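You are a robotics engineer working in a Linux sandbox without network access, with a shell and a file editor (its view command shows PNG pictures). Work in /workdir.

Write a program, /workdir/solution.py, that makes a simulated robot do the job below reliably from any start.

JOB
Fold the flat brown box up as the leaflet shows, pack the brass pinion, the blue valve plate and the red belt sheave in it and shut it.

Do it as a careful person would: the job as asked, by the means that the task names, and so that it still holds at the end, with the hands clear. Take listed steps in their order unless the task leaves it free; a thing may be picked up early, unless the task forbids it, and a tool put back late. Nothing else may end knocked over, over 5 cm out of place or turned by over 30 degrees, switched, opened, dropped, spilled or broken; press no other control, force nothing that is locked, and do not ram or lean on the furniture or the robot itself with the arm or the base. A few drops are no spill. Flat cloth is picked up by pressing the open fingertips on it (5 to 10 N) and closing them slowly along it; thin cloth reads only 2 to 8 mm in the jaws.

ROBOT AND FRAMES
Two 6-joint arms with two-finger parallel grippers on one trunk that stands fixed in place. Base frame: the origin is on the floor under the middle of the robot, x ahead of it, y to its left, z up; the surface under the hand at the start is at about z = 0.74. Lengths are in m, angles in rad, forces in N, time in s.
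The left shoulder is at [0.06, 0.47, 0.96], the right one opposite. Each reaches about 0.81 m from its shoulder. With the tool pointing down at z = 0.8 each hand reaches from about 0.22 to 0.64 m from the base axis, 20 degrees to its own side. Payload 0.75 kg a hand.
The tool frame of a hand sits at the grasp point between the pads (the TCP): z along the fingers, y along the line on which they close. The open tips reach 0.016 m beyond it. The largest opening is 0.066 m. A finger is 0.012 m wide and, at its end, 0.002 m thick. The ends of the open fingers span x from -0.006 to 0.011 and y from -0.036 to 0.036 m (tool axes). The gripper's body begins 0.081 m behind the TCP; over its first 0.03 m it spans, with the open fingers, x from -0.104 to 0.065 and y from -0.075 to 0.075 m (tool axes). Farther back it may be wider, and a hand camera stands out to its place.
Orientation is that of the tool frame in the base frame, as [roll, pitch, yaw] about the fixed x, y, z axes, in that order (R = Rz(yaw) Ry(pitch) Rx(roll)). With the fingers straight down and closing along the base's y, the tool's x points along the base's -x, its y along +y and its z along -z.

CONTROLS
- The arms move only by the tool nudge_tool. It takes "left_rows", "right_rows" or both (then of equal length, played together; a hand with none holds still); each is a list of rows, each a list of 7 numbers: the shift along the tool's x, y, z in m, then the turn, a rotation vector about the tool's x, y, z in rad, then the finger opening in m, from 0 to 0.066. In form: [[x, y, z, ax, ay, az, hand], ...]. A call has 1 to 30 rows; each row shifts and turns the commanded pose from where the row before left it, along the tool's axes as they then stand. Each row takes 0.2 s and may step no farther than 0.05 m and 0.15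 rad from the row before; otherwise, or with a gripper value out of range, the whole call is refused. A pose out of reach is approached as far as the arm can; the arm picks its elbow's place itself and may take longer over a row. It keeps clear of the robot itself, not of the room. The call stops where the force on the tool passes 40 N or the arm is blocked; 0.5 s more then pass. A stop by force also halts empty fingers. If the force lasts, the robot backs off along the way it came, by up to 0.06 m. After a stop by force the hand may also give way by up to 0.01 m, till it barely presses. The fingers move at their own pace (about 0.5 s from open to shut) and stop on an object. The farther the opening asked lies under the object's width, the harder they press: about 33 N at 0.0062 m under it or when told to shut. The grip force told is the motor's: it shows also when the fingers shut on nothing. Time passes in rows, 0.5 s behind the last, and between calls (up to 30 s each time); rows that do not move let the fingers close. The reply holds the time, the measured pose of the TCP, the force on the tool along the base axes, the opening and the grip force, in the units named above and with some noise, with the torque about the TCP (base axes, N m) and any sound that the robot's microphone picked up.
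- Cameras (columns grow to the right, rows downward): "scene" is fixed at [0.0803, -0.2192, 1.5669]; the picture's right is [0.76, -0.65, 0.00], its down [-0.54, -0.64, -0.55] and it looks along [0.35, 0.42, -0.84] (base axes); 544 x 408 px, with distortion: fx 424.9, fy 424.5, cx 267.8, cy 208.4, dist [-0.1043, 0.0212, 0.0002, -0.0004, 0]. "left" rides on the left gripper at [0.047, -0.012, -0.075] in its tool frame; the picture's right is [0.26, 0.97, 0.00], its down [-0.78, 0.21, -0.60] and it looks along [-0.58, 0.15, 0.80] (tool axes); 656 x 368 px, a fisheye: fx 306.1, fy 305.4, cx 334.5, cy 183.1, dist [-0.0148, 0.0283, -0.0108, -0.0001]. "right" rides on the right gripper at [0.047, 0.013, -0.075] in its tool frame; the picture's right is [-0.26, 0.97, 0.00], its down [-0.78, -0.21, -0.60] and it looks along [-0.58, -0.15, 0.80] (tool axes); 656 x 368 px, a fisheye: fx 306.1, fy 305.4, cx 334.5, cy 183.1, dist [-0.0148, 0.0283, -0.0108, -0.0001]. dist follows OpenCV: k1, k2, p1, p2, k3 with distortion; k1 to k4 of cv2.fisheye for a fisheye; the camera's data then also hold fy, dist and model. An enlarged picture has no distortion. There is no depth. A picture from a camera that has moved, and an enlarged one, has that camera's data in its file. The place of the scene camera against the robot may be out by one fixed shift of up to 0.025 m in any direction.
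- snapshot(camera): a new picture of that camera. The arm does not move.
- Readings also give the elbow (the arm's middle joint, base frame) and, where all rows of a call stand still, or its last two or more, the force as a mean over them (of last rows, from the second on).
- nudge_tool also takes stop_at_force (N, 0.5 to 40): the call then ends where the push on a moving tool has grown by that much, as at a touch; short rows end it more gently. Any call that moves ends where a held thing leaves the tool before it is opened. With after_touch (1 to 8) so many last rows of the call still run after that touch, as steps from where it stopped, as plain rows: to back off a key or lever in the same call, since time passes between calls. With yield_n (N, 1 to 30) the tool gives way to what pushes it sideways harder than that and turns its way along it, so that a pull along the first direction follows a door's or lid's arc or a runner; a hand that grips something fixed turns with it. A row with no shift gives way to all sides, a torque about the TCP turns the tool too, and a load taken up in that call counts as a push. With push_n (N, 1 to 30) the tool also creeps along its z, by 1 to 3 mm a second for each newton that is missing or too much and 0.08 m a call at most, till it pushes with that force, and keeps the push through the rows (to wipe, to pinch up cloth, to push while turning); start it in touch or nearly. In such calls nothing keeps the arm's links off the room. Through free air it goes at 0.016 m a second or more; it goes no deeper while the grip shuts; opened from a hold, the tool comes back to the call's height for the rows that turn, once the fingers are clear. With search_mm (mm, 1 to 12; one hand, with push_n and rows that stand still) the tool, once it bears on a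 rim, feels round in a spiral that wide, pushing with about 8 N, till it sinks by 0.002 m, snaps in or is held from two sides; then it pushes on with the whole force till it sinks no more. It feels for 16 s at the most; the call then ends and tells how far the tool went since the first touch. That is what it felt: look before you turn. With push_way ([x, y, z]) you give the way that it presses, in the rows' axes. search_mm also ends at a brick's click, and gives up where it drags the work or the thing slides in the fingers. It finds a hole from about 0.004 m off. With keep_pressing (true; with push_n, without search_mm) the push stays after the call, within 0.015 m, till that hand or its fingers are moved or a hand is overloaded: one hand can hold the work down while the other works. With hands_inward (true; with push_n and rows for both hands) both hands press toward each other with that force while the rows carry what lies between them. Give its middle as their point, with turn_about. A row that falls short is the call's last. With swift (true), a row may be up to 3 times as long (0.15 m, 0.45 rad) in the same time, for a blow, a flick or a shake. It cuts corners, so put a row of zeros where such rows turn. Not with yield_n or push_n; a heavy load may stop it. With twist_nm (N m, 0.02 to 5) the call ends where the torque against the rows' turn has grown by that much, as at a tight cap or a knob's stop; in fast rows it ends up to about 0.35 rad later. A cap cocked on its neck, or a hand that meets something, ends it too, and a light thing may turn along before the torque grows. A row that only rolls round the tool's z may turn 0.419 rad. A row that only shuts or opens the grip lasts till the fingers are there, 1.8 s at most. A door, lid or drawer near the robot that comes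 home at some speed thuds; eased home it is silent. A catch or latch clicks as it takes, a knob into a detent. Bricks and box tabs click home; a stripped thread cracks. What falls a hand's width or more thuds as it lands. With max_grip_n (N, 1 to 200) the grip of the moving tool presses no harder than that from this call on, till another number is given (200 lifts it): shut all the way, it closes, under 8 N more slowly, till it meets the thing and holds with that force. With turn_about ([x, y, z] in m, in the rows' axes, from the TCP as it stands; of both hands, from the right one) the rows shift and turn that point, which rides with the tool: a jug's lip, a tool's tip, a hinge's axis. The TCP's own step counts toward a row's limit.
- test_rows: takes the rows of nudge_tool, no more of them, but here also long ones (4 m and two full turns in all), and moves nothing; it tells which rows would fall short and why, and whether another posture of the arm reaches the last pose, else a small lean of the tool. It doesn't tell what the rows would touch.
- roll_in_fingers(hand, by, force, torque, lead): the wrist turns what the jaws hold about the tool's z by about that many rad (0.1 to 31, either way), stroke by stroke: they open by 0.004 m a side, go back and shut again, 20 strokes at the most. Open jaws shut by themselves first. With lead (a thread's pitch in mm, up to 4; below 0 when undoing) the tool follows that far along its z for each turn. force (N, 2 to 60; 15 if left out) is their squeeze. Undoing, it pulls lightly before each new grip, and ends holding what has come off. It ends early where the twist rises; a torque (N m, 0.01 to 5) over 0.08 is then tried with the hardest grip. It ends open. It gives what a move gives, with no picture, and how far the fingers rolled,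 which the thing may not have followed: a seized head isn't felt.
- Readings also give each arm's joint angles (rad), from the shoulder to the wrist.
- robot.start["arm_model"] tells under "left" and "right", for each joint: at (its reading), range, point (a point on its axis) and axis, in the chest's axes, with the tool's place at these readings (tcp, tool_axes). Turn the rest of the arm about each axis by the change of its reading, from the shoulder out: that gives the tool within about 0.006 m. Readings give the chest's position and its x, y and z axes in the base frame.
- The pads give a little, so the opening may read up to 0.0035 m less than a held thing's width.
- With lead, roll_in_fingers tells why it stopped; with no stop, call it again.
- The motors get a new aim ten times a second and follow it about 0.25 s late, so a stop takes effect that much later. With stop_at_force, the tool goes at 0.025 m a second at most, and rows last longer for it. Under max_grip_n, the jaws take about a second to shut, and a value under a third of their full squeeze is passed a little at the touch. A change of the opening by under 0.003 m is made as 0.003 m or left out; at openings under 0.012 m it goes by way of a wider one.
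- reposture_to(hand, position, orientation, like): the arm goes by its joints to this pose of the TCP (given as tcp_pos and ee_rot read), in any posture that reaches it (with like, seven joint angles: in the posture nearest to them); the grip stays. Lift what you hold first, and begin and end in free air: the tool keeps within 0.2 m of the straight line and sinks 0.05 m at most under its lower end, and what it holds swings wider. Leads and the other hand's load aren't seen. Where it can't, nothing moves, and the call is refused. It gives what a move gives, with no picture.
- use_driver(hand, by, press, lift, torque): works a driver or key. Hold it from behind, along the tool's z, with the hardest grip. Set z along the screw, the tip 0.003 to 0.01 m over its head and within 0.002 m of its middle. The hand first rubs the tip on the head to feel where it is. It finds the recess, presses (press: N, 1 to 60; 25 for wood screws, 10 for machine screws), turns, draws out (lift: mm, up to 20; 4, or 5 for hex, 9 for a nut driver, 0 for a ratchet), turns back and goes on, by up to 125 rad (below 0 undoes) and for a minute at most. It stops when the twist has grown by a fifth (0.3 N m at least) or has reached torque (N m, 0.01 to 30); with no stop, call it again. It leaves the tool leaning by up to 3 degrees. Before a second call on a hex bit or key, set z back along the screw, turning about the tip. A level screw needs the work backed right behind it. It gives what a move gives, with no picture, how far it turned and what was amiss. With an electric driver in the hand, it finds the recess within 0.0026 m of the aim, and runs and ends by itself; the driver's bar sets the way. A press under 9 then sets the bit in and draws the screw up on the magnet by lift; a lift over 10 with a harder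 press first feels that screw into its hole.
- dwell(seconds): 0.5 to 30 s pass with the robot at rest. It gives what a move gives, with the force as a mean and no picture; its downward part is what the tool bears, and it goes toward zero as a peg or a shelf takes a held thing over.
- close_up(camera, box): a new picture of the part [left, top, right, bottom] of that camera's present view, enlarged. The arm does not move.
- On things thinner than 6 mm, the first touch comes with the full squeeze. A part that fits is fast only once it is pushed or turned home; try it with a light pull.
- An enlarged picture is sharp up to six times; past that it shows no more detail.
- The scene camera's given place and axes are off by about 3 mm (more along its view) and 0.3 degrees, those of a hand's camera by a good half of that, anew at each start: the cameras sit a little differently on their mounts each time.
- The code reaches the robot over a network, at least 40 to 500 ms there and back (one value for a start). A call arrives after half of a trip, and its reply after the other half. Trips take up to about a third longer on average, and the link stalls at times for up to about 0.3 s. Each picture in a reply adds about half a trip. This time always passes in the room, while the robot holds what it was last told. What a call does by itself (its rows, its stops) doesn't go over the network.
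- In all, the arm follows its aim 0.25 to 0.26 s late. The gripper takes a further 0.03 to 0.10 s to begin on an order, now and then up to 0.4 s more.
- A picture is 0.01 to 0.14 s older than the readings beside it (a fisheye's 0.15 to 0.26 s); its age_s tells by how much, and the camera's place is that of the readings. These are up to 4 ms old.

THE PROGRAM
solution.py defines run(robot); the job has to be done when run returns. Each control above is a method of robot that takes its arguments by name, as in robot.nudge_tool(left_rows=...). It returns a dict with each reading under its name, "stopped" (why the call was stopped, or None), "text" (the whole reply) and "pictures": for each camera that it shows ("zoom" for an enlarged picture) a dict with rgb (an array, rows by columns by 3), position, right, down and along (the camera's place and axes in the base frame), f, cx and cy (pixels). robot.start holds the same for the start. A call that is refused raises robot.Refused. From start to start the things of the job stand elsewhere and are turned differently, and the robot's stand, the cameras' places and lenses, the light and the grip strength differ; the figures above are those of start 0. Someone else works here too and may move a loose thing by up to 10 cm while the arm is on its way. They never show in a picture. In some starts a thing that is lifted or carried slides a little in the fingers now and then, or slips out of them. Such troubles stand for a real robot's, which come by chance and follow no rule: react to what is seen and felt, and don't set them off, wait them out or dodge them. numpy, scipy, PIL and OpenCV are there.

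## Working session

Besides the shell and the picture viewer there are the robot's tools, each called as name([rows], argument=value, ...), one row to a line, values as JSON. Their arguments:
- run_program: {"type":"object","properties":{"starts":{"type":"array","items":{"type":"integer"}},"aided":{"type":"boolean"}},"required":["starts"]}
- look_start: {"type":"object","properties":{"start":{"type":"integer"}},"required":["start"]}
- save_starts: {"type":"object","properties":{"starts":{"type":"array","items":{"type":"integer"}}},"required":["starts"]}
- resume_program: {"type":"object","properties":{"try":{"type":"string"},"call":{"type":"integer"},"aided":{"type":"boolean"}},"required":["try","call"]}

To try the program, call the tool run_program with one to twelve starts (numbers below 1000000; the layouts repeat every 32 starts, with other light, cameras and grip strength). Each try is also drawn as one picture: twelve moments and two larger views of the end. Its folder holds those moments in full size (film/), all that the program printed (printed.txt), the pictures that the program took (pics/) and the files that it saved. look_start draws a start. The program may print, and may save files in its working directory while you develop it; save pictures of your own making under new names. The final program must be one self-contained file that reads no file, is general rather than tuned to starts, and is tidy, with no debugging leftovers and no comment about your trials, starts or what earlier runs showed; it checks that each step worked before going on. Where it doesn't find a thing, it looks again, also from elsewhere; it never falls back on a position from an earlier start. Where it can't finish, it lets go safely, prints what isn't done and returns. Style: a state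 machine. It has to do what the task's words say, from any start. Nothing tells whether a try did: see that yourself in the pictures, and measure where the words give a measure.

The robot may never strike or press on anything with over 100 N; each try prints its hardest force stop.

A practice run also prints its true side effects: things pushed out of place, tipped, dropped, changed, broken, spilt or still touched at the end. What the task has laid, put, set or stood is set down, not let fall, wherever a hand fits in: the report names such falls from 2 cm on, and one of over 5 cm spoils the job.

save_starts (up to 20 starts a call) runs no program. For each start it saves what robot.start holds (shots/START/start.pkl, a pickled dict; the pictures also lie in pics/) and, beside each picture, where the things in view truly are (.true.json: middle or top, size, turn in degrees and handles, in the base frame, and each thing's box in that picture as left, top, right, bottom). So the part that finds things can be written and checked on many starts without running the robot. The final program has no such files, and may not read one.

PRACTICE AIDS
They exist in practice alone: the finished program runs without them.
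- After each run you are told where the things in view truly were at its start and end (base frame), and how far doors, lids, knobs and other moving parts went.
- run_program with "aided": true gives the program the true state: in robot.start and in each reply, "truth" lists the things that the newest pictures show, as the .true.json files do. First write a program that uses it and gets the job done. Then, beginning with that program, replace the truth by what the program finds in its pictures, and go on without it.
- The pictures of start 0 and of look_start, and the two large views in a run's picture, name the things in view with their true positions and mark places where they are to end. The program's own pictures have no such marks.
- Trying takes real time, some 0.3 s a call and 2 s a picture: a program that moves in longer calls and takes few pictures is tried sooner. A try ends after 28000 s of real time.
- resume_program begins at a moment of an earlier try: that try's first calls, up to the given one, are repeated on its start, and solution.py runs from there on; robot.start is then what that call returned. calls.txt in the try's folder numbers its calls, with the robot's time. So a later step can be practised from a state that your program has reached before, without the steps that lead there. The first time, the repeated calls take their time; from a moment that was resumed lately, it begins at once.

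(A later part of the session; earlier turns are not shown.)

```bash
cd /workdir; sed -n 1,135p dev/50_job.py; echo ......; sed -n 245,611p dev/50_job.py
```

```text
# The job

DOWN = np.diag([-1.0, 1.0, -1.0])
SAFE = TABLE + 0.08
KEPT = 0.645  # the share of a further bend that a crease keeps
SIDES = {1: "far", -1: "near"}
FRONT = ("front wall", "wall top", "inner wall")
FRONT_SHAPES = [dict(zip(FRONT, angles)) for angles in (
    (0, 0, 0), (1, 16, 1), (20, 20, 5), (45, 20, 5), (48, 45, 15), (50, 50, 42), (90, 88, 91))]
EAR_LEANS = {("far", "back"): (-5, -24, 180), ("near", "back"): (2, -20, 180),
             ("far", "front"): (3, 32, 0), ("near", "front"): (0, 22, 0)}


def sweep(crease, low, high):
    """Guesses at one crease."""
    return [{crease: angle} for angle in np.arange(low, high + 1, 3.0)]


def finger_corners(axes, outward, opening, depth):
    """The corners of the finger on the outward side, from its tip up to that height over the tool's point."""
    side, corners = np.sign(axes[:, 1] @ outward), []
    for a in (1, -1):
        for thickness, flare in ((0.0, 0.087), (0.0015, 0.42)):
            end, edge = axes @ [0.0055 * a, side * (opening / 2 + thickness), 0], axes @ [0.36 * a, side * flare, -1]
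            corners += [end, end + edge * (depth - end[2]) / edge[2]]
    return np.array(corners)


class Hands:
    """Looking, travelling and the ways of handling card that all steps share."""

    def __init__(self, robot):
        self.robot, self.arms = robot, Arms(robot)
        self.left, self.right = self.arms.both
        self.tracker = Tracker(self.arms)
        self.scene = View(robot.start["pictures"]["scene"], "scene")
        self.table, self.parts, self.picker = Table(), parts(), self.right

    @property
    def box(self):
        return self.tracker.box

    def view(self, arm=None):
        camera = arm.name if arm else "scene"
        view = View(self.robot.snapshot(camera=camera)["pictures"][camera], camera, arm)
        view.correct(self.tracker.mount[camera])
        return view

    def overview(self, middle, size):
        """An enlarged picture of the scene camera round a point."""
        whole = self.scene
        whole.correct(self.tracker.mount["scene"])
        limits = np.array(whole.rgb.shape[1::-1]) - 1
        half = size * whole.picture["f"] / np.linalg.norm(middle - whole.eye) * np.array([4 / 3, 1])
        half = np.minimum(half, limits / 2)
        centre = np.clip(whole.project(middle), half, limits - half)
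        frame = [int(x) for x in (*(centre - half), *(centre + half))]
        view = View(self.robot.close_up(camera="scene", box=frame)["pictures"]["zoom"], "scene")
        view.correct(self.tracker.mount["scene"])
        return view

    def look(self, mm=3.0, degrees=2.0, folds=(), calibrating=False):
        """Finds the box anew with all cameras. Folds holds lists of guesses at the creases that may have moved."""
        self.arms.play()
        tracker, angles = self.tracker, self.box.angle
        views = [self.overview(self.box.at(0, 50, 20), 0.22 + mm / 300), self.view(self.left), self.view(self.right)]
        for guesses in folds:
            tracker.expect({crease: angles[crease] for crease in guesses[0]}, 6)
        self.misfit = tracker.misfit(views)  #dev
        lost = not calibrating and (mm > 15 or tracker.misfit(views) > 0.12)
        if lost:
            tracker.relocate(views, folds[0] if folds else [])
        for _ in range(2):
            before = self.box.origin.copy()
            tracker.loosen(mm, degrees)
            for guesses in folds:
                apart = [3 * sum(abs(guess[crease] - angles[crease]) for crease in guess) for guess in guesses]
                tracker.expect(guesses[np.argmax(tracker.scan(views, guesses) - apart)], 6)
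            self.fits = [tracker.update(view, calibrating) for view in views]
            if not folds or (not lost and np.linalg.norm(self.box.origin - before) < 0.004):
                break
        return views

    def tool(self, toward_u, toward_v, closing):
        """Tool axes that lean by so many degrees from straight down; closing is a heading on the box."""
        along = self.box.way(np.tan(np.radians(toward_u)), np.tan(np.radians(toward_v)), -1)
        return tool_axes(along, self.box.way(cos(closing), sin(closing), 0))

    @staticmethod
    def upright(arm, point, roll):
        """Tool axes that lean away from the shoulder no more than it takes to reach the point."""
        heading = np.arctan2(*(point - arm.shoulder)[1::-1])
        for lean in np.arange(0, 50, 0.5):
            axes = rz(heading) @ ry(-np.radians(lean)) @ DOWN @ rz(np.radians(roll))
            if arm.stretch(point, axes) < 0.555:
                break
        return axes

    @staticmethod
    def rise(arm, height=SAFE):
        if arm.last.force.any():
            arm.line(force=np.zeros(3), rows=2)
        tip = arm.target[0]
        if tip[2] < height:
            arm.line([tip[0], tip[1], height], pace=0.025)

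    def hover(self, arm, tip, axes, opening, height=SAFE):
        """Travels to a place over this one."""
        self.rise(arm, height)
        arm.swing(np.array([tip[0], tip[1], max(height, tip[2])]), axes, opening)

    @staticmethod
    def land(arm, tip, force):
        """Comes down until the lowest corner of the fingertips bears on the point's level."""
        tip = tip + UP * 0.0055 * abs(arm.target[1][2, 0])
        if arm.target[0][2] > tip[2] + 0.02:
            arm.line(tip + 0.02 * UP, pace=0.025)
        arm.line(tip, pace=0.007)
        arm.line(force=-force * UP, rows=2 + int(force / 10))

    def pin(self, arm, u, v, axes, force=25.0, w=3):
        """Holds the card down with the shut fingertips."""
        self.hover(arm, self.box.at(u, v, w), axes, 0.0)
        self.arms.level()
        self.land(arm, self.box.at(u, v, w - 1), force)

    def drag(self, goal, arms, posture=None):
        """Slides the box under the hands that pin it. A hand that reads a high force eases off for the way."""
        self.arms.play()
        self.note('drag', *[f'{a.name[0]} {a.last.force[2]:.0f} F{np.round(a.force)} z{a.miss[2]*1000:.0f}' for a in arms])  #dev
        box, forces = self.box, [arm.last.force * UP for arm in arms]
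        spots = [box.local(arm.target[0]) for arm in arms]
        rows = 2 + int(max(np.linalg.norm(goal.at(*spot) - box.at(*spot)) for spot in spots) / 0.012)
......
            with suppress(OutOfReach):
                self.rise(arm, TABLE + 0.12)
            arm.swing(arm.home, rz(-arm.side * 1.5) @ DOWN, OPEN)


class Flap:
    """A panel whose neighbour lies flat, and the finger that works on it from outside."""

    def __init__(self, box, name, along, width, axes, opening):
        _, pivot, axis, _ = PANELS[name]
        self.name, self.width, self.axes, self.opening = name, width / 1000, axes, opening
        self.crease = box.at(*(np.array(pivot) + along * np.abs(axis)), 1.5)
        self.out = box.way(axis[1] * -1, axis[0], 0)
        self.finger = axes[:, 1] * np.sign(axes[:, 1] @ self.out) * opening / 2

    def spoke(self, degrees):
        return self.out * cos(degrees) + UP * sin(degrees)

    def tip(self, degrees, radius, under=HALF):
        """Where the tool is when its outer finger is at the panel's outer face."""
        return self.crease + radius * self.spoke(degrees) - under * self.spoke(degrees + 90) - self.finger


class Card(Hands):
    """Raising and bending panels."""

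    def raise_edge(self, arm, holder, flap, push, top):
        """Lifts a flat panel's edge by friction."""
        start = flap.tip(0, flap.width + 0.006)
        self.land(arm, start, 4)
        drop = arm.target[0] - start
        self.arms.level()
        holder.line(force=holder.last.force + 0.65 * push * flap.out, rows=4)
        arm.line(flap.tip(0, flap.width) + drop, force=-push * flap.out - 5 * UP, rows=4)
        arm.wait(1)
        self.probe('pushed')  #dev
        arm.line(force=-push * flap.out, rows=2)
        for degrees in np.linspace(0, top, 2 + int(np.radians(top) * flap.width / 0.0025))[1:]:
            lift = min(1, degrees / 16) * 0.25 / flap.width * flap.spoke(degrees + 90)
            press = push * np.interp(degrees, (26, 38), (1, 0.8)) * flap.spoke(0.85 * degrees)
            arm.line(flap.tip(degrees, flap.width) + drop, force=lift - press)
        arm.wait(1)
        self.probe('lifted')  #dev

    def let_down(self, arm, holder, flap):
        """Draws the finger back from a raised edge."""
        self.arms.level()
        holder.line(force=holder.last.force * UP, rows=2)
        arm.line(force=np.zeros(3), rows=2)
        tip = arm.target[0]
        reach = (flap.tip(0, flap.width + 0.012) - tip) @ flap.out
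        arm.line(tip + reach * flap.out + 0.008 * UP, pace=0.015)

    def bend(self, arm, flap, peak, moment):
        """Gets behind a raised panel, bends it that far and waits for the crease to set."""
        now, radius = self.box.angle[flap.name], flap.width - 0.011
        drop = UP * 0.0055 * abs(flap.axes[2, 0])
        under = UP * np.clip(flap.width * sin(now), 0.003, 0.009)
        outside = flap.tip(now, flap.width) + drop - under + (0.010 + 0.01 * (now > 45)) * flap.out
        arm.line(outside + under + 0.02 * UP, flap.axes, flap.opening, pace=0.025)
        arm.line(outside, pace=0.012)
        arm.line(flap.tip(now, flap.width) + drop - under, force=-6 * flap.out * (now < 30), rows=3)
        for degrees in np.arange(now + 6, 61, 6):
            push = 0.7 * moment / flap.width * flap.spoke(degrees + 90) - 5 * cos(1.5 * degrees) * flap.spoke(degrees)
            arm.line(flap.tip(degrees, flap.width) + drop - under, force=push)
        self.probe('60')  #dev
        for degrees in np.linspace(max(now, 66), peak, int(peak / 6) - 9):
            push = np.interp(degrees, (66, 160), (0.6, 1)) * moment / radius * flap.spoke(degrees + 90)
            arm.line(flap.tip(degrees, radius) + drop * np.interp(degrees, (90, 130), (0, 1)), force=push)
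        for _ in range(4):
            arm.wait(2)
            self.arms.play()
            short = -arm.miss @ flap.spoke(peak + 90)
            self.probe(f'short {short*1000:.1f}')  #dev
            if short < 0.001:
                arm.line(force=arm.last.force * (0.8 if short < 0 else 1))
                break
            arm.line(force=arm.last.force + min(3, 0.3 + 500 * short) * flap.spoke(peak + 90), rows=2)
        arm.wait(16)
        self.probe('peak')  #dev
        arm.line(force=np.zeros(3), rows=3)
        arm.line(arm.target[0] * (1, 1, 0) + (flap.crease[2] + flap.width + 0.012) * UP + 0.012 * flap.out, pace=0.008)
        self.rise(arm)

    def fold_up(self, name, width, lifting, bending, least, goal, moment):
        """The left hand folds a panel until it stays up. Lifting and bending tell where and how the hand does each."""
        arm, holder = self.left, self.right
        peak = (goal + 10) / KEPT

        def flap(along, lean, opening):
            return Flap(self.box, name, along, width, self.tool(*lean), opening)

        for _ in range(8):
            if self.box.angle[name] >= least:
                return
            if self.box.angle[name] < 7:
                arm.line(flap(*lifting).tip(0, width / 1000 + 0.009) + 0.02 * UP, flap(*lifting).axes, OPEN, pace=0.025)
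                self.raise_edge(arm, holder, flap(*lifting), 14, 35)
                self.let_down(arm, holder, flap(*lifting))
                self.box.angle[name] = 16
                self.look(folds=[sweep(name, 0, 60)])
                continue
            self.bend(arm, flap(*bending), peak, moment)
            ears = [ear for ear in CREASES if PANELS[ear][0] == name]
            self.box.angle.update({name: goal, **dict.fromkeys(ears, -20)})
            self.look(folds=[sweep(name, 0, 120)] + [sweep(ear, -60, 30) for ear in ears])
            if self.box.angle[name] > goal - 25:
                peak = min(172, peak + (goal - self.box.angle[name]) / KEPT)
        raise Trouble(f"the {name} does not stay up")


class Folding(Card):
    """From the blank to the tray."""

    def fold_side(self, sign):
        lean = (-11 * sign, -22 if sign > 0 else -12, 180 + 10 * sign)
        self.straighten()
        if sign < 0:
            self.hover(self.left, self.box.at(0, 110, 0), self.tool(*lean), OPEN)
        self.pin(self.right, -40 if sign > 0 else 30, -20, self.tool(6, 32, 0))
        self.shift(self.right, 0.385 if sign > 0 else 0.425, 0.085)
        self.hover(self.left, self.box.at(112 * sign, 5, 0), self.tool(*lean), OPEN)
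        self.check_hold(self.right)
        self.fold_up(SIDES[sign] + " side", 45, (5, lean, OPEN), (50, lean, OPEN), 83, 88, 0.24)

    def fold_ear(self, arm, name, axes, peak):
        """Comes down astride the ear and sweeps it round the corner; low at first, or the side would tip in."""
        side, (_, v), _, outline = PANELS[name]
        u = PANELS[side][1][0]
        radius = (max(abs(corner[1] - v) for corner in outline) - 15) / 1000

        def way(degrees):
            return self.box.way(-np.sign(u) * sin(degrees), np.sign(v) * cos(degrees), 0)

        def pose(degrees, clear=0.0):
            along, inward = way(degrees), way(degrees + 90)
            height, opening = np.interp(degrees, (60, 110), (13, 26)), np.interp(degrees, (-30, 20), (OPEN, 0.036))
            corners = finger_corners(axes, self.box.way(u, 0, 0), opening, (42 - height) / 1000)
            tip = self.box.at(u, v, height) + (radius - corners[::2].mean(0) @ along) * along
            return tip - (max(corners @ inward) + HALF + clear) * inward, axes, opening

        first = min(self.box.angle[name], 0) - 8
        self.hover(arm, *pose(first, 0.005))
        arm.line(*pose(first, 0.005), pace=0.015)
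        self.probe('down')  #dev
        for degrees in np.linspace(first, peak, 24):
            push = np.interp(degrees, (first, first + 30, 150), (0, 1.5, 2.5))
            arm.line(*pose(degrees), force=push * way(degrees + 90))
        arm.wait(16)
        self.probe('ear')  #dev
        for degrees in np.linspace(peak - 15, 70, 4):
            arm.line(*pose(degrees), force=np.zeros(3))
        self.tracker.expect({name: 90, side: self.box.angle[side] - 4}, 5)

    def fold_ears(self, end):
        arm, holder = (self.left, self.right) if end == "back" else (self.right, self.left)
        ears = [f"{side} {end} ear" for side in ("near", "far")]

        def step_back():
            self.hover(arm, self.box.at(0, 130 * arm.side, 0), self.tool(*EAR_LEANS["near", end]), 0.036)

        self.straighten()
        step_back()
        if end == "back":
            self.pin(holder, 0, -35, self.tool(0, 32, 0))
            self.shift(holder, 0.40, 0.08)
        else:
            self.pin(holder, 0, 35, self.tool(0, -30, 180))
            self.shift(holder, 0.385, 0.015)
        for _ in range(6):
            step_back()
            self.check_hold(holder, [sweep(ear, -45, 90) for ear in ears])
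            out = [ear for ear in ears if self.box.angle[ear] < 45]
            self.tracker.expect({ear: 90 for ear in ears if ear not in out}, 2)
            if not out:
                return
            side = out[0].split()[0]
            self.fold_ear(arm, out[0], self.tool(*EAR_LEANS[side, end]), 170 if side == "far" else 162)
        raise Trouble(f"the {end} ears do not turn in")

    def square_side(self, arm, sign):
        """Pushes a side upright until its ears stand on the base."""
        axes, out, opening = self.tool(*EAR_LEANS[SIDES[sign], "front"]), self.box.way(sign, 0, 0), 0.036
        finger = axes[:, 1] * np.sign(axes[:, 1] @ out) * opening / 2
        outside, against = (self.box.at(sign * u, -40, 38) - finger for u in (109, 93))
        self.hover(arm, outside, axes, opening)
        arm.line(outside, pace=0.015)
        arm.line(against, force=-3 * out, rows=4)
        arm.wait(3)
        self.probe('square')  #dev
        arm.line((outside + against) / 2, force=np.zeros(3), rows=2)
        self.rise(arm)
        self.tracker.expect({SIDES[sign] + " side": 89}, 3)

    @property
    def curl(self):
        return self.box.angle["wall top"] + self.box.angle["inner wall"]

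    def front_spot(self, wall, top, inner, radius):
        """Where a point of the inner wall's outer face is at these angles: mm inside the wall's crease and over it."""
        folded = self.box.copy({"front wall": wall, "wall top": top, "inner wall": inner})
        return folded.local(folded.on("inner wall", 0, -128.2 - radius, -1.5))[1:] + (76.5, -1.5)

    def kink_front(self, arm, holder):
        """Lifts the inner wall's edge and pushes it on, so that the wall top takes a set."""
        flap = Flap(self.box, "front wall", 0, 96, arm.target[1], OPEN)
        self.raise_edge(arm, holder, flap, 14, 12)
        for angles in np.linspace((3, 12, 11), (1, 40, 14), 10)[1:]:
            a, b = self.front_spot(*angles, 44.3)
            arm.line(self.box.at(0, a - 76.5, b + 0.5) - flap.finger, force=-13 * flap.spoke(angles.sum() - 20))
            self.probe(f'ki {np.round(angles)}')  #dev
        arm.wait(3)
        self.probe('kinked')  #dev
        self.let_down(arm, holder, flap)
        self.tracker.expect(FRONT_SHAPES[1], 3)

    def at_front(self, arm, a, b, elevation, gap, push, shut=False, **how):
        """Moves the front fingertip a mm inside the front wall's crease and b mm over it."""
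        centre = self.box.at(0, a - 76.5 - gap / 2 * sin(elevation), b + 1.5 - gap / 2 * cos(elevation))
        arm.line(centre, self.tool(0, 90 - elevation, 90), 0.0 if shut else gap / 1000, self.box.way(0, *push), **how)

    def behind_front(self, arm, a, b, elevation, gap, push):
        """Moves the rear fingertip there instead."""
        self.at_front(arm, a + gap * sin(elevation), b + gap * cos(elevation), elevation, gap, (push, 0))

    def on_inner(self, arm, turn, radius, rear=-1.5, bearing=True):
        """Puts the front finger on the inner wall, curled that far, and the rear one behind the front wall."""
        top = min(92, turn - 12)
        a, b = self.front_spot(90, top, turn - top, radius)
        elevation = min(np.interp(turn, (80, 150), (58, 87)), np.degrees(np.arctan2(a - rear, b - 33 - 0.4 * rear)))
        push = np.interp(turn, (35, 55, 120, 180), (6, 10, 10, 8)) * np.array([max(0, cos(turn)), -max(0.3, sin(turn))])
        self.at_front(arm, a, b, elevation, min(66, (a - rear) / sin(elevation)), push if bearing else (5, 0))

    def raise_front(self, arm):
        """The front finger gets under the inner wall's edge and raises the wall; the rear one stands it upright."""
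        go, now = partial(self.at_front, arm), np.array([self.box.angle[crease] for crease in FRONT])

        def behind(angles):
            edge, face = (self.front_spot(*angles, r) for r in (44.3, np.interp(angles[0], (55, 88), (29, 14))))
            share = np.interp(sum(angles), (70, 100), (0, 1))
            return np.maximum((1 - share) * (edge + (1, -16)) + share * face, (-100, 3))

        a, b = behind(now)
        go(a - 15, b + 30, 58, 0, (0, 0))
        go(a - 11, b, 58, 0, (0, 0))
        go(a, b, 58, 0, (4, 0), rows=3)
        self.probe('under')  #dev
        for more in np.r_[2:9:2, np.arange(88 - now[0], 9, -5)[::-1]]:
            angles = now + (more, min(14, 1.4 * more), min(7, 0.7 * more))
            tilt = max(70, sum(angles))
            go(*behind(angles), 58, np.interp(angles[0], (45, 88), (0, 66)), 4.5 * np.array([sin(tilt), cos(tilt)]))
        for turn in np.arange(66, self.curl + 23, -6.5)[::-1]:
            self.on_inner(arm, turn, 13, -45)
        self.probe('rf')  #dev
        for rear in (-36, -27, -19, -12, -6, -1.5, -1.5):
            self.on_inner(arm, 66, 13, rear, bearing=False)

    def raise_curled(self, arm):
        """The rear finger raises a wall that has sprung back, while the front finger keeps over the inner wall."""
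        first = self.box.angle["front wall"]
        slope = partial(np.interp, xp=(48, 88), fp=(35, 58))
        for a, b in ((-60, 40), (-45, 0), (-45, 0)):
            self.behind_front(arm, a - 24 * cos(first), b + 24 * sin(first), slope(first), 66, 0)
        for wall, push in np.linspace((first, 0), (90, 8), 10):
            self.behind_front(arm, -1.5 - 24 * cos(wall), 24 * sin(wall), slope(wall), 66, push)
            self.probe('c')  #dev

    def roll_over(self, arm):
        """Rolls the inner wall over the ears: near the ridge until the wall top is set, then with a longer lever."""
        for turn in np.linspace(75, 108, 6):
            self.on_inner(arm, turn, 13)
        arm.wait(3)
        self.probe('topped')  #dev
        for turn, radius in ((100, 13), (88, 13), (76, 14), (64, 16), (60, 20), (62, 23), (68, 23)):
            self.on_inner(arm, turn, radius, bearing=False)
        self.probe('eased')  #dev
        for turn in np.linspace(76, 145, 12):
            self.on_inner(arm, turn, np.interp(turn, (105, 140), (23, 29)))
        self.probe('rolled')  #dev

    def crimp(self, arm):
        """Pinches the top of a tightly curled wall and turns it in."""
        for pose in np.linspace((-1.5, 28, 56, 62, 8), (-1.5, 34, 35, 28, 6), 7):
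            self.behind_front(arm, *pose)
        self.at_front(arm, 15, 41, 40, 26, (2, -3), rows=4)
        self.at_front(arm, 13, 40, 40, 22, (12, -12), shut=True, rows=4)
        for elevation in np.linspace(47, 100, 9):
            gap, height = np.interp(elevation, (40, 60, 85), (22, 15, 9)), 48 - 0.2 * elevation
            self.at_front(arm, gap * sin(elevation) - 1.5, height, elevation, gap, (7, -20), shut=True, pace=0.03)
        arm.wait(2)
        self.arms.play()
        self.probe('crimped')  #dev
        arm.line(force=np.zeros(3), rows=2)

    def seat_tabs(self, arm):
        """Pinches the double wall and rocks it, which lifts the tabs over the base and into their slots."""
        for _ in range(3):
            self.at_front(arm, 22.5, 9, 91, 24, (0, -2), rows=4)
            self.at_front(arm, 12, 9, 90, 14, (0, 0), shut=True, rows=5)
            self.at_front(arm, 9, 11, 79, 11, (0, 1), shut=True, rows=5)
            arm.wait(1)
            self.at_front(arm, 8.5, 9, 88, 10, (0, -3), shut=True, rows=4)
            self.arms.play()
            self.probe('seated')  #dev
            if arm.opening < 0.011:
                break
        thin = 0.006 < arm.opening < 0.011
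        for _ in range(3 * thin):
            self.at_front(arm, 8.5, 9, 84, 10, (0, 0), shut=True, rows=3)
            self.at_front(arm, 8.5, 8, 97, 10, (0, -18), shut=True, rows=5)
            arm.wait(1)
            arm.line(force=np.zeros(3), rows=2)
            self.at_front(arm, 11.5, 9, 94, 16, (0, 0), rows=2)
            self.at_front(arm, 11.5, 9, 84, 16, (0, 0), rows=2)
            self.arms.play()
            self.probe('pushed')  #dev
            if self.arms.clicks:
                break

    def lift_front(self, arm, holder):
        """Brings the inner wall's edge high enough for a finger to get under it."""
        lean = (8, 16, 80)
        self.hover(arm, self.box.at(0, -150, 100), self.tool(*lean), OPEN)
        self.look()
        for _ in range(5):
            if self.box.on("inner wall", 0, -172.5)[2] > TABLE + 0.009:
                return
            arm.line(self.box.at(0, -150, 30), self.tool(*lean))
            self.kink_front(arm, holder)
            self.look(folds=[sweep("wall top", 0, 60)])
        raise Trouble("the front wall's edge does not come up")

    def fold_front(self):
        arm, holder = self.right, self.left
        self.straighten()
        self.hover(arm, self.box.at(0, -130, 110), self.tool(*EAR_LEANS["near", "front"]), 0.036)
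        self.pin(holder, 0, 38, self.tool(0, -30, 180))
        flat = self.box.angle["front wall"] < 30
        self.shift(holder, 0.385, 0.04, 0.185 * flat)
        self.check_hold(holder)
        if flat:
            for sign in SIDES:
                self.square_side(arm, sign)
            self.lift_front(arm, holder)
            if np.linalg.norm(self.box.origin - self.site(0.385, 0.04, 0).origin) > 0.02:
                self.rise(arm)
                self.shift(holder, 0.385, 0.04)
                self.check_hold(holder)
        if self.box.angle["inner wall"] < 70:
            self.arms.clicks = 0
            (self.raise_front if self.curl < 70 else self.raise_curled)(arm)
            self.probe('raised')  #dev
            (self.roll_over if self.curl < 97 else self.crimp)(arm)
        if not self.arms.clicks:
            self.seat_tabs(arm)
        arm.line(opening=0.03 if arm.opening < 0.018 else OPEN, force=np.zeros(3), rows=3)
        self.rise(arm, SAFE + 0.04)
        self.look(folds=[FRONT_SHAPES[3:]])
        if self.box.angle["inner wall"] < 70:
            raise Trouble("the front wall has sprung back")
        self.tracker.expect(FRONT_SHAPES[-1], 1)
        self.pin(arm, 0, -71, self.tool(10, -2, 0), 20, 49)
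        self.rise(arm)
        self.arms.play()
        self.probe('pressed')  #dev
        if not self.arms.clicks:
            raise Trouble("the front wall's tabs did not click home")
```

```bash
cd /workdir; cat runs/138_start230/log.txt | cut -c1-260 | tail -80; cat runs/138_start230/printed.txt | tail; cat dev/harness.py
```

```text
look 60 [425, 97, 0] m0.02 t=107 d[-2  5]0 @[0.382, 0.317]2
   drag l -18 F[ 0.  2. 26.] z1
look 65 [420, 119, 43] m0.03 t=116 d[1 5]1 @[0.391, 0.107]1
look 69 [329, 102, 65] m0.01 t=123 d[0 4]1 @[0.391, 0.107]1
   drag l -18 F[-0. -0. 23.] z1 r -18 F[ 5.  5. 19.] z-3
look 74 [328, 113, 116] m0.00 t=128 d[0 4]1 @[0.386, 0.086]-2
## call 74 FAR_SIDE real 145
look 78 [369, 157, 72] m0.00 t=136 d[0 3]1 @[0.385, 0.086]-2
look 83 [369, 108, 65] m0.00 t=145 d[0 4]-0 @[0.385, 0.086]-1 fS=12/12
   short 5.5 fS=142 fFE=-16 fBE=-16 @=[0.385, 0.087]-1 | l [34 48 32] e[4 1 4] F[9 -2 11] g65.7
   short 3.3 fS=146 fFE=-25 fBE=-25 | l [32 48 31] e[2 1 3] F[5 0 14] g65.7
   short 2.5 fS=148 fFE=-30 fBE=-30 | l [31 48 30] e[1 1 2] F[8 -1 14] g66.1
   short -0.5 fS=152 fFE=-48 fBE=-48 | l [30 48 28] e[0 1 0] F[9 -2 12] g66.1
look 92 [381, 124, 84] m0.00 t=166 d[0 3]0 @[0.385, 0.087]-1 fS=90/91 fFE=-30/-29 fBE=-30/-27
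## call 92 NEAR_SIDE real 195
   drag r -25 F[ 3.  6. 22.] z-2
look 98 [339, 227, 137] m0.00 t=177 d[0 2]-0 @[0.42, 0.082]0
look 103 [330, 144, 128] m0.00 t=186 d[0 3]-0 @[0.42, 0.082]0 nS=8/8
   short 3.7 fS=90 nS=145 fFE=-30 nFE=-24 fBE=-30 nBE=-24 @=[0.42, 0.082]0 | l [-31 44 31] e[-1 -2 4] F[-11  6 14] g66.1
   short 2.3 nS=148 nFE=-31 nBE=-31 | l [-31 44 29] e[0 -1 2] F[-6 1 13] g66.1
   short 1.5 nFE=-38 nBE=-38 | l [-30 44 29] e[0 -2 2] F[-2 -2 13] g66.1
   short 0.5 nS=152 nFE=-48 nBE=-48 | l [-30 44 28] e[1 -1 1] F[-2 -4 10] g65.7
look 112 [429, 200, 111] m0.00 t=208 d[0 2]1 @[0.42, 0.082]-1 nS=90/90 nFE=-25/-25 nBE=-25/-25
## call 112 BACK_EARS real 254
   drag r -25 F[ 1.  2. 26.] z-1
look 118 [417, 198, 92] m0.01 t=217 d[0 3]-0 @[0.399, 0.074]-1 fBE=-30/-30
look 123 [429, 187, 102] m0.00 t=232 d[0 2]-0 @[0.399, 0.074]-1 nS=79/78 nBE=91/88(6)
look 129 [410, 159, 101] m0.00 t=249 d[1 2]-0 @[0.399, 0.074]-1 fS=80/81 fBE=94/96
## call 129 FRONT_EARS real 314
   drag l -25 F[ 4. -2. 24.] z1
look 135 [336, 88, 143] m0.00 t=260 d[1 2]0 @[0.39, 0.019]-1 fBE=94/93 nBE=91/90
look 141 [344, 89, 134] m0.00 t=276 d[1 2]0 @[0.39, 0.019]-1 nS=82/78 nFE=92/90(6)
look 147 [323, 83, 104] m0.00 t=293 d[1 1]0 @[0.39, 0.019]-1 fS=76/76 fFE=90/90(6)
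## call 147 FRONT_WALL real 380
   drag l -25 F[ 4. -6. 25.] z1
look 152 [328, 72, 102] m0.00 t=301 d[1 1]0 @[0.383, 0.037]-1
look 157 [329, 97, 145] m0.00 t=315 d[1 1]0 @[0.383, 0.037]-1 fS=91/91 nS=90/89
look 162 [317, 96, 125] m0.00 t=327 d[0 2]0 @[0.383, 0.037]-1 WT=7/21(3) IW=18/2(3)
   HALT stopped in row 19 (right hand): the held [('left', [-4.0, 3.0, 3.0], 0.0), ('right', [3.0, 3.0, 2.0], 24.3)]
   eased nS=90 fFE=90 nFE=90 fBE=94 nBE=91 FW=90 WT=11 IW=62 @=[0.384, 0.038]-1 | r [-3 -63 48] e[-3 1 1] F[-1 -4 -5] g39.9
   HALT stopped in row 16 (right hand): the held [('left', [-2.0, 4.0, 4.0], 0.0), ('right', [1.0, 3.0, 1.0], 23.6)]
   seated WT=56 IW=123 | r [0 -73 15] e[0 0 4] F[-4 -5 7] g8.4
   pushed WT=49 IW=120 | r [1 -70 13] e[1 3 3] F[6 11 -1] g16.3
   pushed  | r [-1 -71 11] e[-1 2 1] F[7 11 -5] g16.3
   pushed IW=123 | r [0 -72 10] e[0 1 1] F[8 12 -5] g14.4
look 174 [265, 94, 183] m0.00 t=370 d[1 1]1 @[0.383, 0.038]-1 nFE=89/90 FW=52/51 WT=32/44 IW=74/56
!! Trying to roll the front wall over the ears: the front wall has sprung back
look 179 [331, 488, 474] m0.00 t=380 d[1 1]1 @[0.383, 0.038]-1 fFE=89/86 WT=32/47(3)
## call 179 FRONT_WALL real 509
look 184 [271, 94, 157] m0.00 t=395 d[1 1]1 @[0.383, 0.038]-1 IW=74/58(3)
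   crimped WT=67 IW=112 | r [2 -72 29] e[2 2 -1] F[-5 -13 22] g9.5
   seated WT=60 IW=119 | r [1 -71 14] e[1 2 3] F[-5 -8 7] g8.4
   pushed WT=55 IW=112 | r [1 -68 12] e[1 5 2] F[6 10 -2] g17.1
   pushed IW=114 | r [0 -69 10] e[0 4 0] F[7 11 -3] g17.5
   pushed  | r [-1 -69  9] e[-1 4 0] F[6 11 -4] g16.3
look 195 [272, 94, 182] m0.00 t=433 d[0 1]-0 @[0.384, 0.039]0 WT=36/44 IW=74/55
!! Trying to roll the front wall over the ears: the front wall has sprung back
look 200 [332, 496, 472] m0.00 t=444 d[0 2]-0 @[0.384, 0.038]0 WT=36/52(3)
## call 200 FRONT_WALL real 598
look 205 [271, 94, 164] m0.00 t=459 d[1 2]-0 @[0.384, 0.038]0 IW=74/57(3)
   crimped WT=68 IW=112 | r [-1 -71 30] e[-1 3 -1] F[-3 -12 20] g9.5
   seated WT=62 IW=118 | r [1 -70 15] e[1 3 5] F[-5 -8 7] g8.4
   pushed WT=58 IW=110 | r [1 -67 12] e[1 6 2] F[8 10 -2] g17.1
   pushed IW=112 | r [0 -69 10] e[0 4 0] F[7 11 -4] g17.1
   pushed  | r [0 -69 10] e[0 4 0] F[7 10 -5] g16.3
look 216 [277, 94, 200] m0.01 t=497 d[0 2]0 @[0.385, 0.04]0 WT=40/43
!! Trying to roll the front wall over the ears: the front wall has sprung back
look 221 [331, 490, 480] m0.00 t=507 d[0 1]-0 @[0.385, 0.04]0 WT=40/55(3) IW=74/54(3)
## call 221 FRONT_WALL real 685
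look 226 [270, 95, 163] m0.00 t=522 d[0 3]0 @[0.386, 0.038]0
   crimped WT=68 | r [1 -72 30] e[1 2 0] F[-6 -15 23] g9.9
   seated WT=63 IW=117 | r [1 -71 13] e[1 2 3] F[-6 -7 5] g8.4
   pushed WT=61 IW=111 | r [1 -70 11] e[1 3 1] F[7 11 -3] g16.3
   pushed  | r [0 -70 10] e[0 3 0] F[7 10 -4] g16.3
   pushed IW=113 | r [0 -70  9] e[0 2 -1] F[8 12 -5] g16.3
look 237 [279, 95, 177] m0.00 t=559 d[1 2]0 @[0.385, 0.04]0 WT=41/44
!! Trying to roll the front wall over the ears: the front wall has sprung back
look 242 [333, 489, 479] m0.00 t=570 d[1 2]-0 @[0.385, 0.04]0 WT=41/59(3) IW=74/52(3)
!! Not done: roll the front wall over the ears, raise the back wall, pack the three parts, fold the lid's far wing, fold the lid's near wing, fold the lid's flap, shut the lid
!! fS=90 nS=89 fFE=89 nFE=89 fBE=94 nBE=91 FW=52 WT=41 IW=74 BW=0 L=-0 fW=0 nW=0 FL=0 real 767
Trying to roll the front wall over the ears: the front wall has sprung back
Trying to roll the front wall over the ears: the front wall has sprung back
Trying to roll the front wall over the ears: the front wall has sprung back
Trying to roll the front wall over the ears: the front wall has sprung back
Not done: roll the front wall over the ears, raise the back wall, pack the three parts, fold the lid's far wing, fold the lid's near wing, fold the lid's flap, shut the l
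fS=90 nS=89 fFE=89 nFE=89 fBE=94 nBE=91 FW=52 WT=41 IW=74 BW=0 L=-0 fW=0 nW=0 FL=0 real 767


class Counted:
    angles={}; seen={}; things={}
    def __init__(s, robot, n=0): s._r=robot; s.start=robot.start; s.Refused=robot.Refused; s.n=n
    def __getattr__(s,k):
        f=getattr(s._r,k)
        def g(**kw):
            s.n+=1; r=f(**kw); s.angles.update(true_angles(r)); s.things.update(truth(r))
            if 'flat brown box' in truth(r): s.seen['truth']=r['truth']
            if 'clock' in r: s.seen['clock']=r['clock']
            if r.get('heard'): log('   HEARD',s.n,r['heard'])
            return r
        return g
import builtins, time as _time
VERBOSE=False; STOP=None; _t0=_time.time()
def log(*a):
    with open('log.txt','a') as f: builtins.print(*a,file=f)
    if VERBOSE: builtins.print(*a)
def print(*a,**k):
    with open('log.txt','a') as f: builtins.print('!!',*a,file=f)
    builtins.print(*[str(x)[:170] for x in a])
class Stop(BaseException): pass
def save(job,name):
    job.arms.play()
    r=job.robot; rep=job.arms.reply; job.arms.reply={k:v for k,v in rep.items() if k!='pictures'}
    def flat(o): return {k:v for k,v in o.__dict__.items() if k not in ('robot','arms','left','right','both','tracker','box','scene','parts','views','picker','table')}
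    pickle.dump(dict(n=r.n,parts=[(p.place,p.yaw) for p in job.parts],scene={k:v for k,v in job.scene.picture.items() if k!='rgb'},job=flat(job),table={**flat(job.table),'votes':np.float16(job.table.votes)},arms=flat(job.arms),tracker=flat(job.tracker),box=flat(job.box),angles=dict(r.angles),left={**flat(job.left),'done':tuple(job.left.done)},right={**flat(job.right),'done':tuple(job.right.done)}),open(f'state_{r.n}_{name}.pkl','wb'))
    log(f'## call {r.n} {name} real {_time.time()-_t0:.0f}')
def entered(job,state):
    save(job,state.name)
    if state.name in ('CLEAR','TURN','FAR_SIDE') and job.scene.rgb.any():
        t=job.table; v=job.scene
        im=np.dstack([v.plan(v.rgb[...,c],TABLE,t.CELL) for c in (2,1,0)]).clip(0,200).astype(np.uint8).copy()
        im[t.bare>0,1]+=30; im[t.votes>0.5,1]+=25; px=lambda p: np.int32((p-AREA[0])/t.CELL+0.5)[:,::-1]
        cv2.polylines(im,[px(t.outline[:,0])],True,(0,0,255),1)
        cv2.polylines(im,[px(p.footprint) for p in job.parts if p.place is not None]+[px(job.box.footprint)],True,(255,255,255),1)
        cv2.imwrite(f't_{state.name}.png',im[::-1,::-1])
    if state.name==STOP: raise Stop
Hands.entered=entered; Hands.note=lambda s,*a: log('  ',*a)
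def begin(robot,state=None):
    C=Counted(robot)
    if state:
        import base64; S=pickle.loads(base64.b64decode(state)); C.n=S['n']; C.angles.update(S.get('angles',{}))
        C.start={**S['arms']['reply'],'pictures':{'scene':{**S['scene'],'rgb':np.zeros((408,544,3),np.uint8)}}}
    job=Job(C); JOB[:]=[job]
    if state:
        for k,o in dict(job=job,table=job.table,arms=job.arms,left=job.left,right=job.right,tracker=job.tracker,box=job.box).items(): o.__dict__.update(S[k])
        job.table.votes=np.float32(job.table.votes)
        for a in job.arms.both: a.done=Step(*a.done)
        for p,x in zip(job.parts,S.get('parts',[])): p.place,p.yaw=x
    return job
def which(robot):
    import base64,zlib
    if not isinstance(STATE,list): return STATE
    def d(s):
        r=pickle.loads(base64.b64decode(s))['arms']['reply']
        return sum(np.linalg.norm(np.subtract(r[k],robot.start[k])) for k in ('left_tcp_pos','right_tcp_pos'))+abs(r['clock']-robot.start['clock'])/2000
    return min(STATE,key=d)
def whole(robot,first='FIND'):
    j=begin(robot,which(robot))
    try: j.run(State[first])
    except Stop: pass
    print(' '.join(f"{SHORT[c]}={j.robot.angles.get(c,0):.0f}" for c in CREASES),f'real {_time.time()-_t0:.0f}')
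    return j
def rep(job,tag,*arms):
    log('  ',tag,tdiff(job.arms.reply),*[f"| {a.name[0]} {np.round(job.box.local(a.pose[0])).astype(int)} e{np.round(job.box.axes.T@(a.pose[0]-a.target[0])*1000).astype(int)} F{np.round(job.box.axes.T@a.force).astype(int)} g{a.opening*1000:.1f}".replace('  ',' ').replace('[ ','[') for a in arms])
def zoom(job,name,size=0.13,at=(0,0,20)):
    im=job.overview(job.box.at(*at),size).picture['rgb']; cv2.imwrite(f'z_{job.robot.n:03d}_{name}.png',np.asarray(im)[...,::-1])
def err(job):
    r=job.robot.seen; B=truth(r).get('flat brown box'); b=job.box
    s=f"t={r.get('clock',0):.0f} "
    if B: s+=f"d{np.round((b.origin[:2]-B['centre'][:2])*1000).astype(int)}{np.degrees(b.yaw)-B['yaw']:.0f} @{B['centre'][:2]}{B['yaw']:.0f}"+(f" TILT{B['tilt']}" if B['tilt'] else '')
    else: s+=f"est@{np.round(b.origin[:2],3)}{np.degrees(b.yaw):.0f}"
    for c,a in b.angle.items():
        t=job.robot.angles.get(c,0); was=job.said.get(c,(0,0))
        if abs(a-was[1])>=2 or abs(t-was[0])>=2: s+=f" {SHORT[c]}={t:.0f}/{a:.0f}"+(f"({job.tracker.doubt(c):.0f})" if job.tracker.doubt(c)>2.5 else ''); job.said[c]=t,a
    return s
_look=Hands.look
def look(self,*a,**k):
    n=self.robot.n; views=_look(self,*a,**k)
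    ims=[draw(self.tracker,v) for v in views]; ims=[cv2.resize(i,(int(i.shape[1]*400/i.shape[0]),400),interpolation=cv2.INTER_AREA) for i in ims]
    cv2.imwrite(f'd_{self.robot.n:03d}.jpg',np.hstack(ims)[...,::-1])
    if not isinstance(next(iter(self.__dict__.setdefault('said',{}).values()),()),tuple): self.said={}
    log(f'look {self.robot.n}',self.fits,f'm{self.misfit:.2f}',err(self)); return views
Hands.look=look
def probe(self,tag):
    if PROBE is True or str(tag).split()[0] in PROBE or not any(a.steps for a in self.arms.both):
        self.arms.play(); rep(self,tag,*([a for a in self.arms.both if a.done.force[2]>-24.5 and a.target[0][2]<TABLE+0.19] or self.arms.both))
        if str(tag).split()[0] in ZOOM and not str(tag).split()[-1].isdigit():
            zoom(self,str(tag).replace(' ','_'),0.16,(0,0,60))
            for a in self.arms.both: cv2.imwrite(f'z_{self.robot.n:03d}_{a.name}.png',np.asarray(self.view(a).picture['rgb'])[...,::-1])
Hands.probe=probe; PROBE=[]; ZOOM=[]
_told={}
def tdiff(r):
    B=truth(r).get('flat brown box',{}); now={SHORT[c]:round(a) for c,a in true_angles(r).items()}
    now={k:v for k,v in now.items() if abs(_told.get(k,0)-v)>=2}
    if B and (B['tilt'] or np.hypot(*np.subtract(B['centre'][:2],_told.get('xy',(0,0))))>0.0025): now['@']=f"{B['centre'][:2]}{B['yaw']:.0f}"+(f"T{B['tilt']}" if B['tilt'] else ''); _told['xy']=B['centre'][:2]
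    _told.update(now); return ' '.join(f'{k}={v}' for k,v in now.items())
def halted(self,moving,stop): log('   HALT',stop[:40],[(a.name,np.round(a.force).tolist(),round(a.opening*1000,1)) for a in self.both])
Arms.halted=halted
def found(self,part,near,far):
    T=self.robot.things.get(part.name)
    def f(x): return f"{x[0]:.2f}"+('' if x[1] is None or x[0]<0.5 else f"{np.round((x[1][:2]-T['centre'][:2])*1000).astype(int)}"+('' if part.round else f"{(np.degrees(x[2])-T['yaw']+90)%180-90:.0f}") if T else f"{np.round(x[1][:2],3)}")
    self.__dict__.setdefault('ftxt',[]).append(f"{part.paint} {T['centre'][:2] if T else ''} {f(near)} {f(far)}")
    if part is self.parts[-1]: log('  seen',self.robot.n,' | '.join(self.__dict__.pop('ftxt')))
Hands.found=found
EVERY=False
_take=Arms.take
def take(self,reply):
    _take(self,reply)
    if EVERY: rep(JOB[0],f'call {self.robot.n}',*self.both)
Arms.take=take; JOB=[]

_play0=Arms.play
def _play1(self,**k):
    for a in self.both:
        if a.steps:
            Q=np.array([s.q for s in a.steps])
            if Q[:,4].min()<0.25 or np.abs(Q[:,5]).max()>2.85 or Q[:,2].min()<0.55: log('   WRIST',self.robot.n+1,a.name,'q3',round(Q[:,2].min(),2),'q5',round(Q[:,4].min(),2),'q6',round(np.abs(Q[:,5]).max(),2))
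    return _play0(self,**k)
Arms.play=_play1
```

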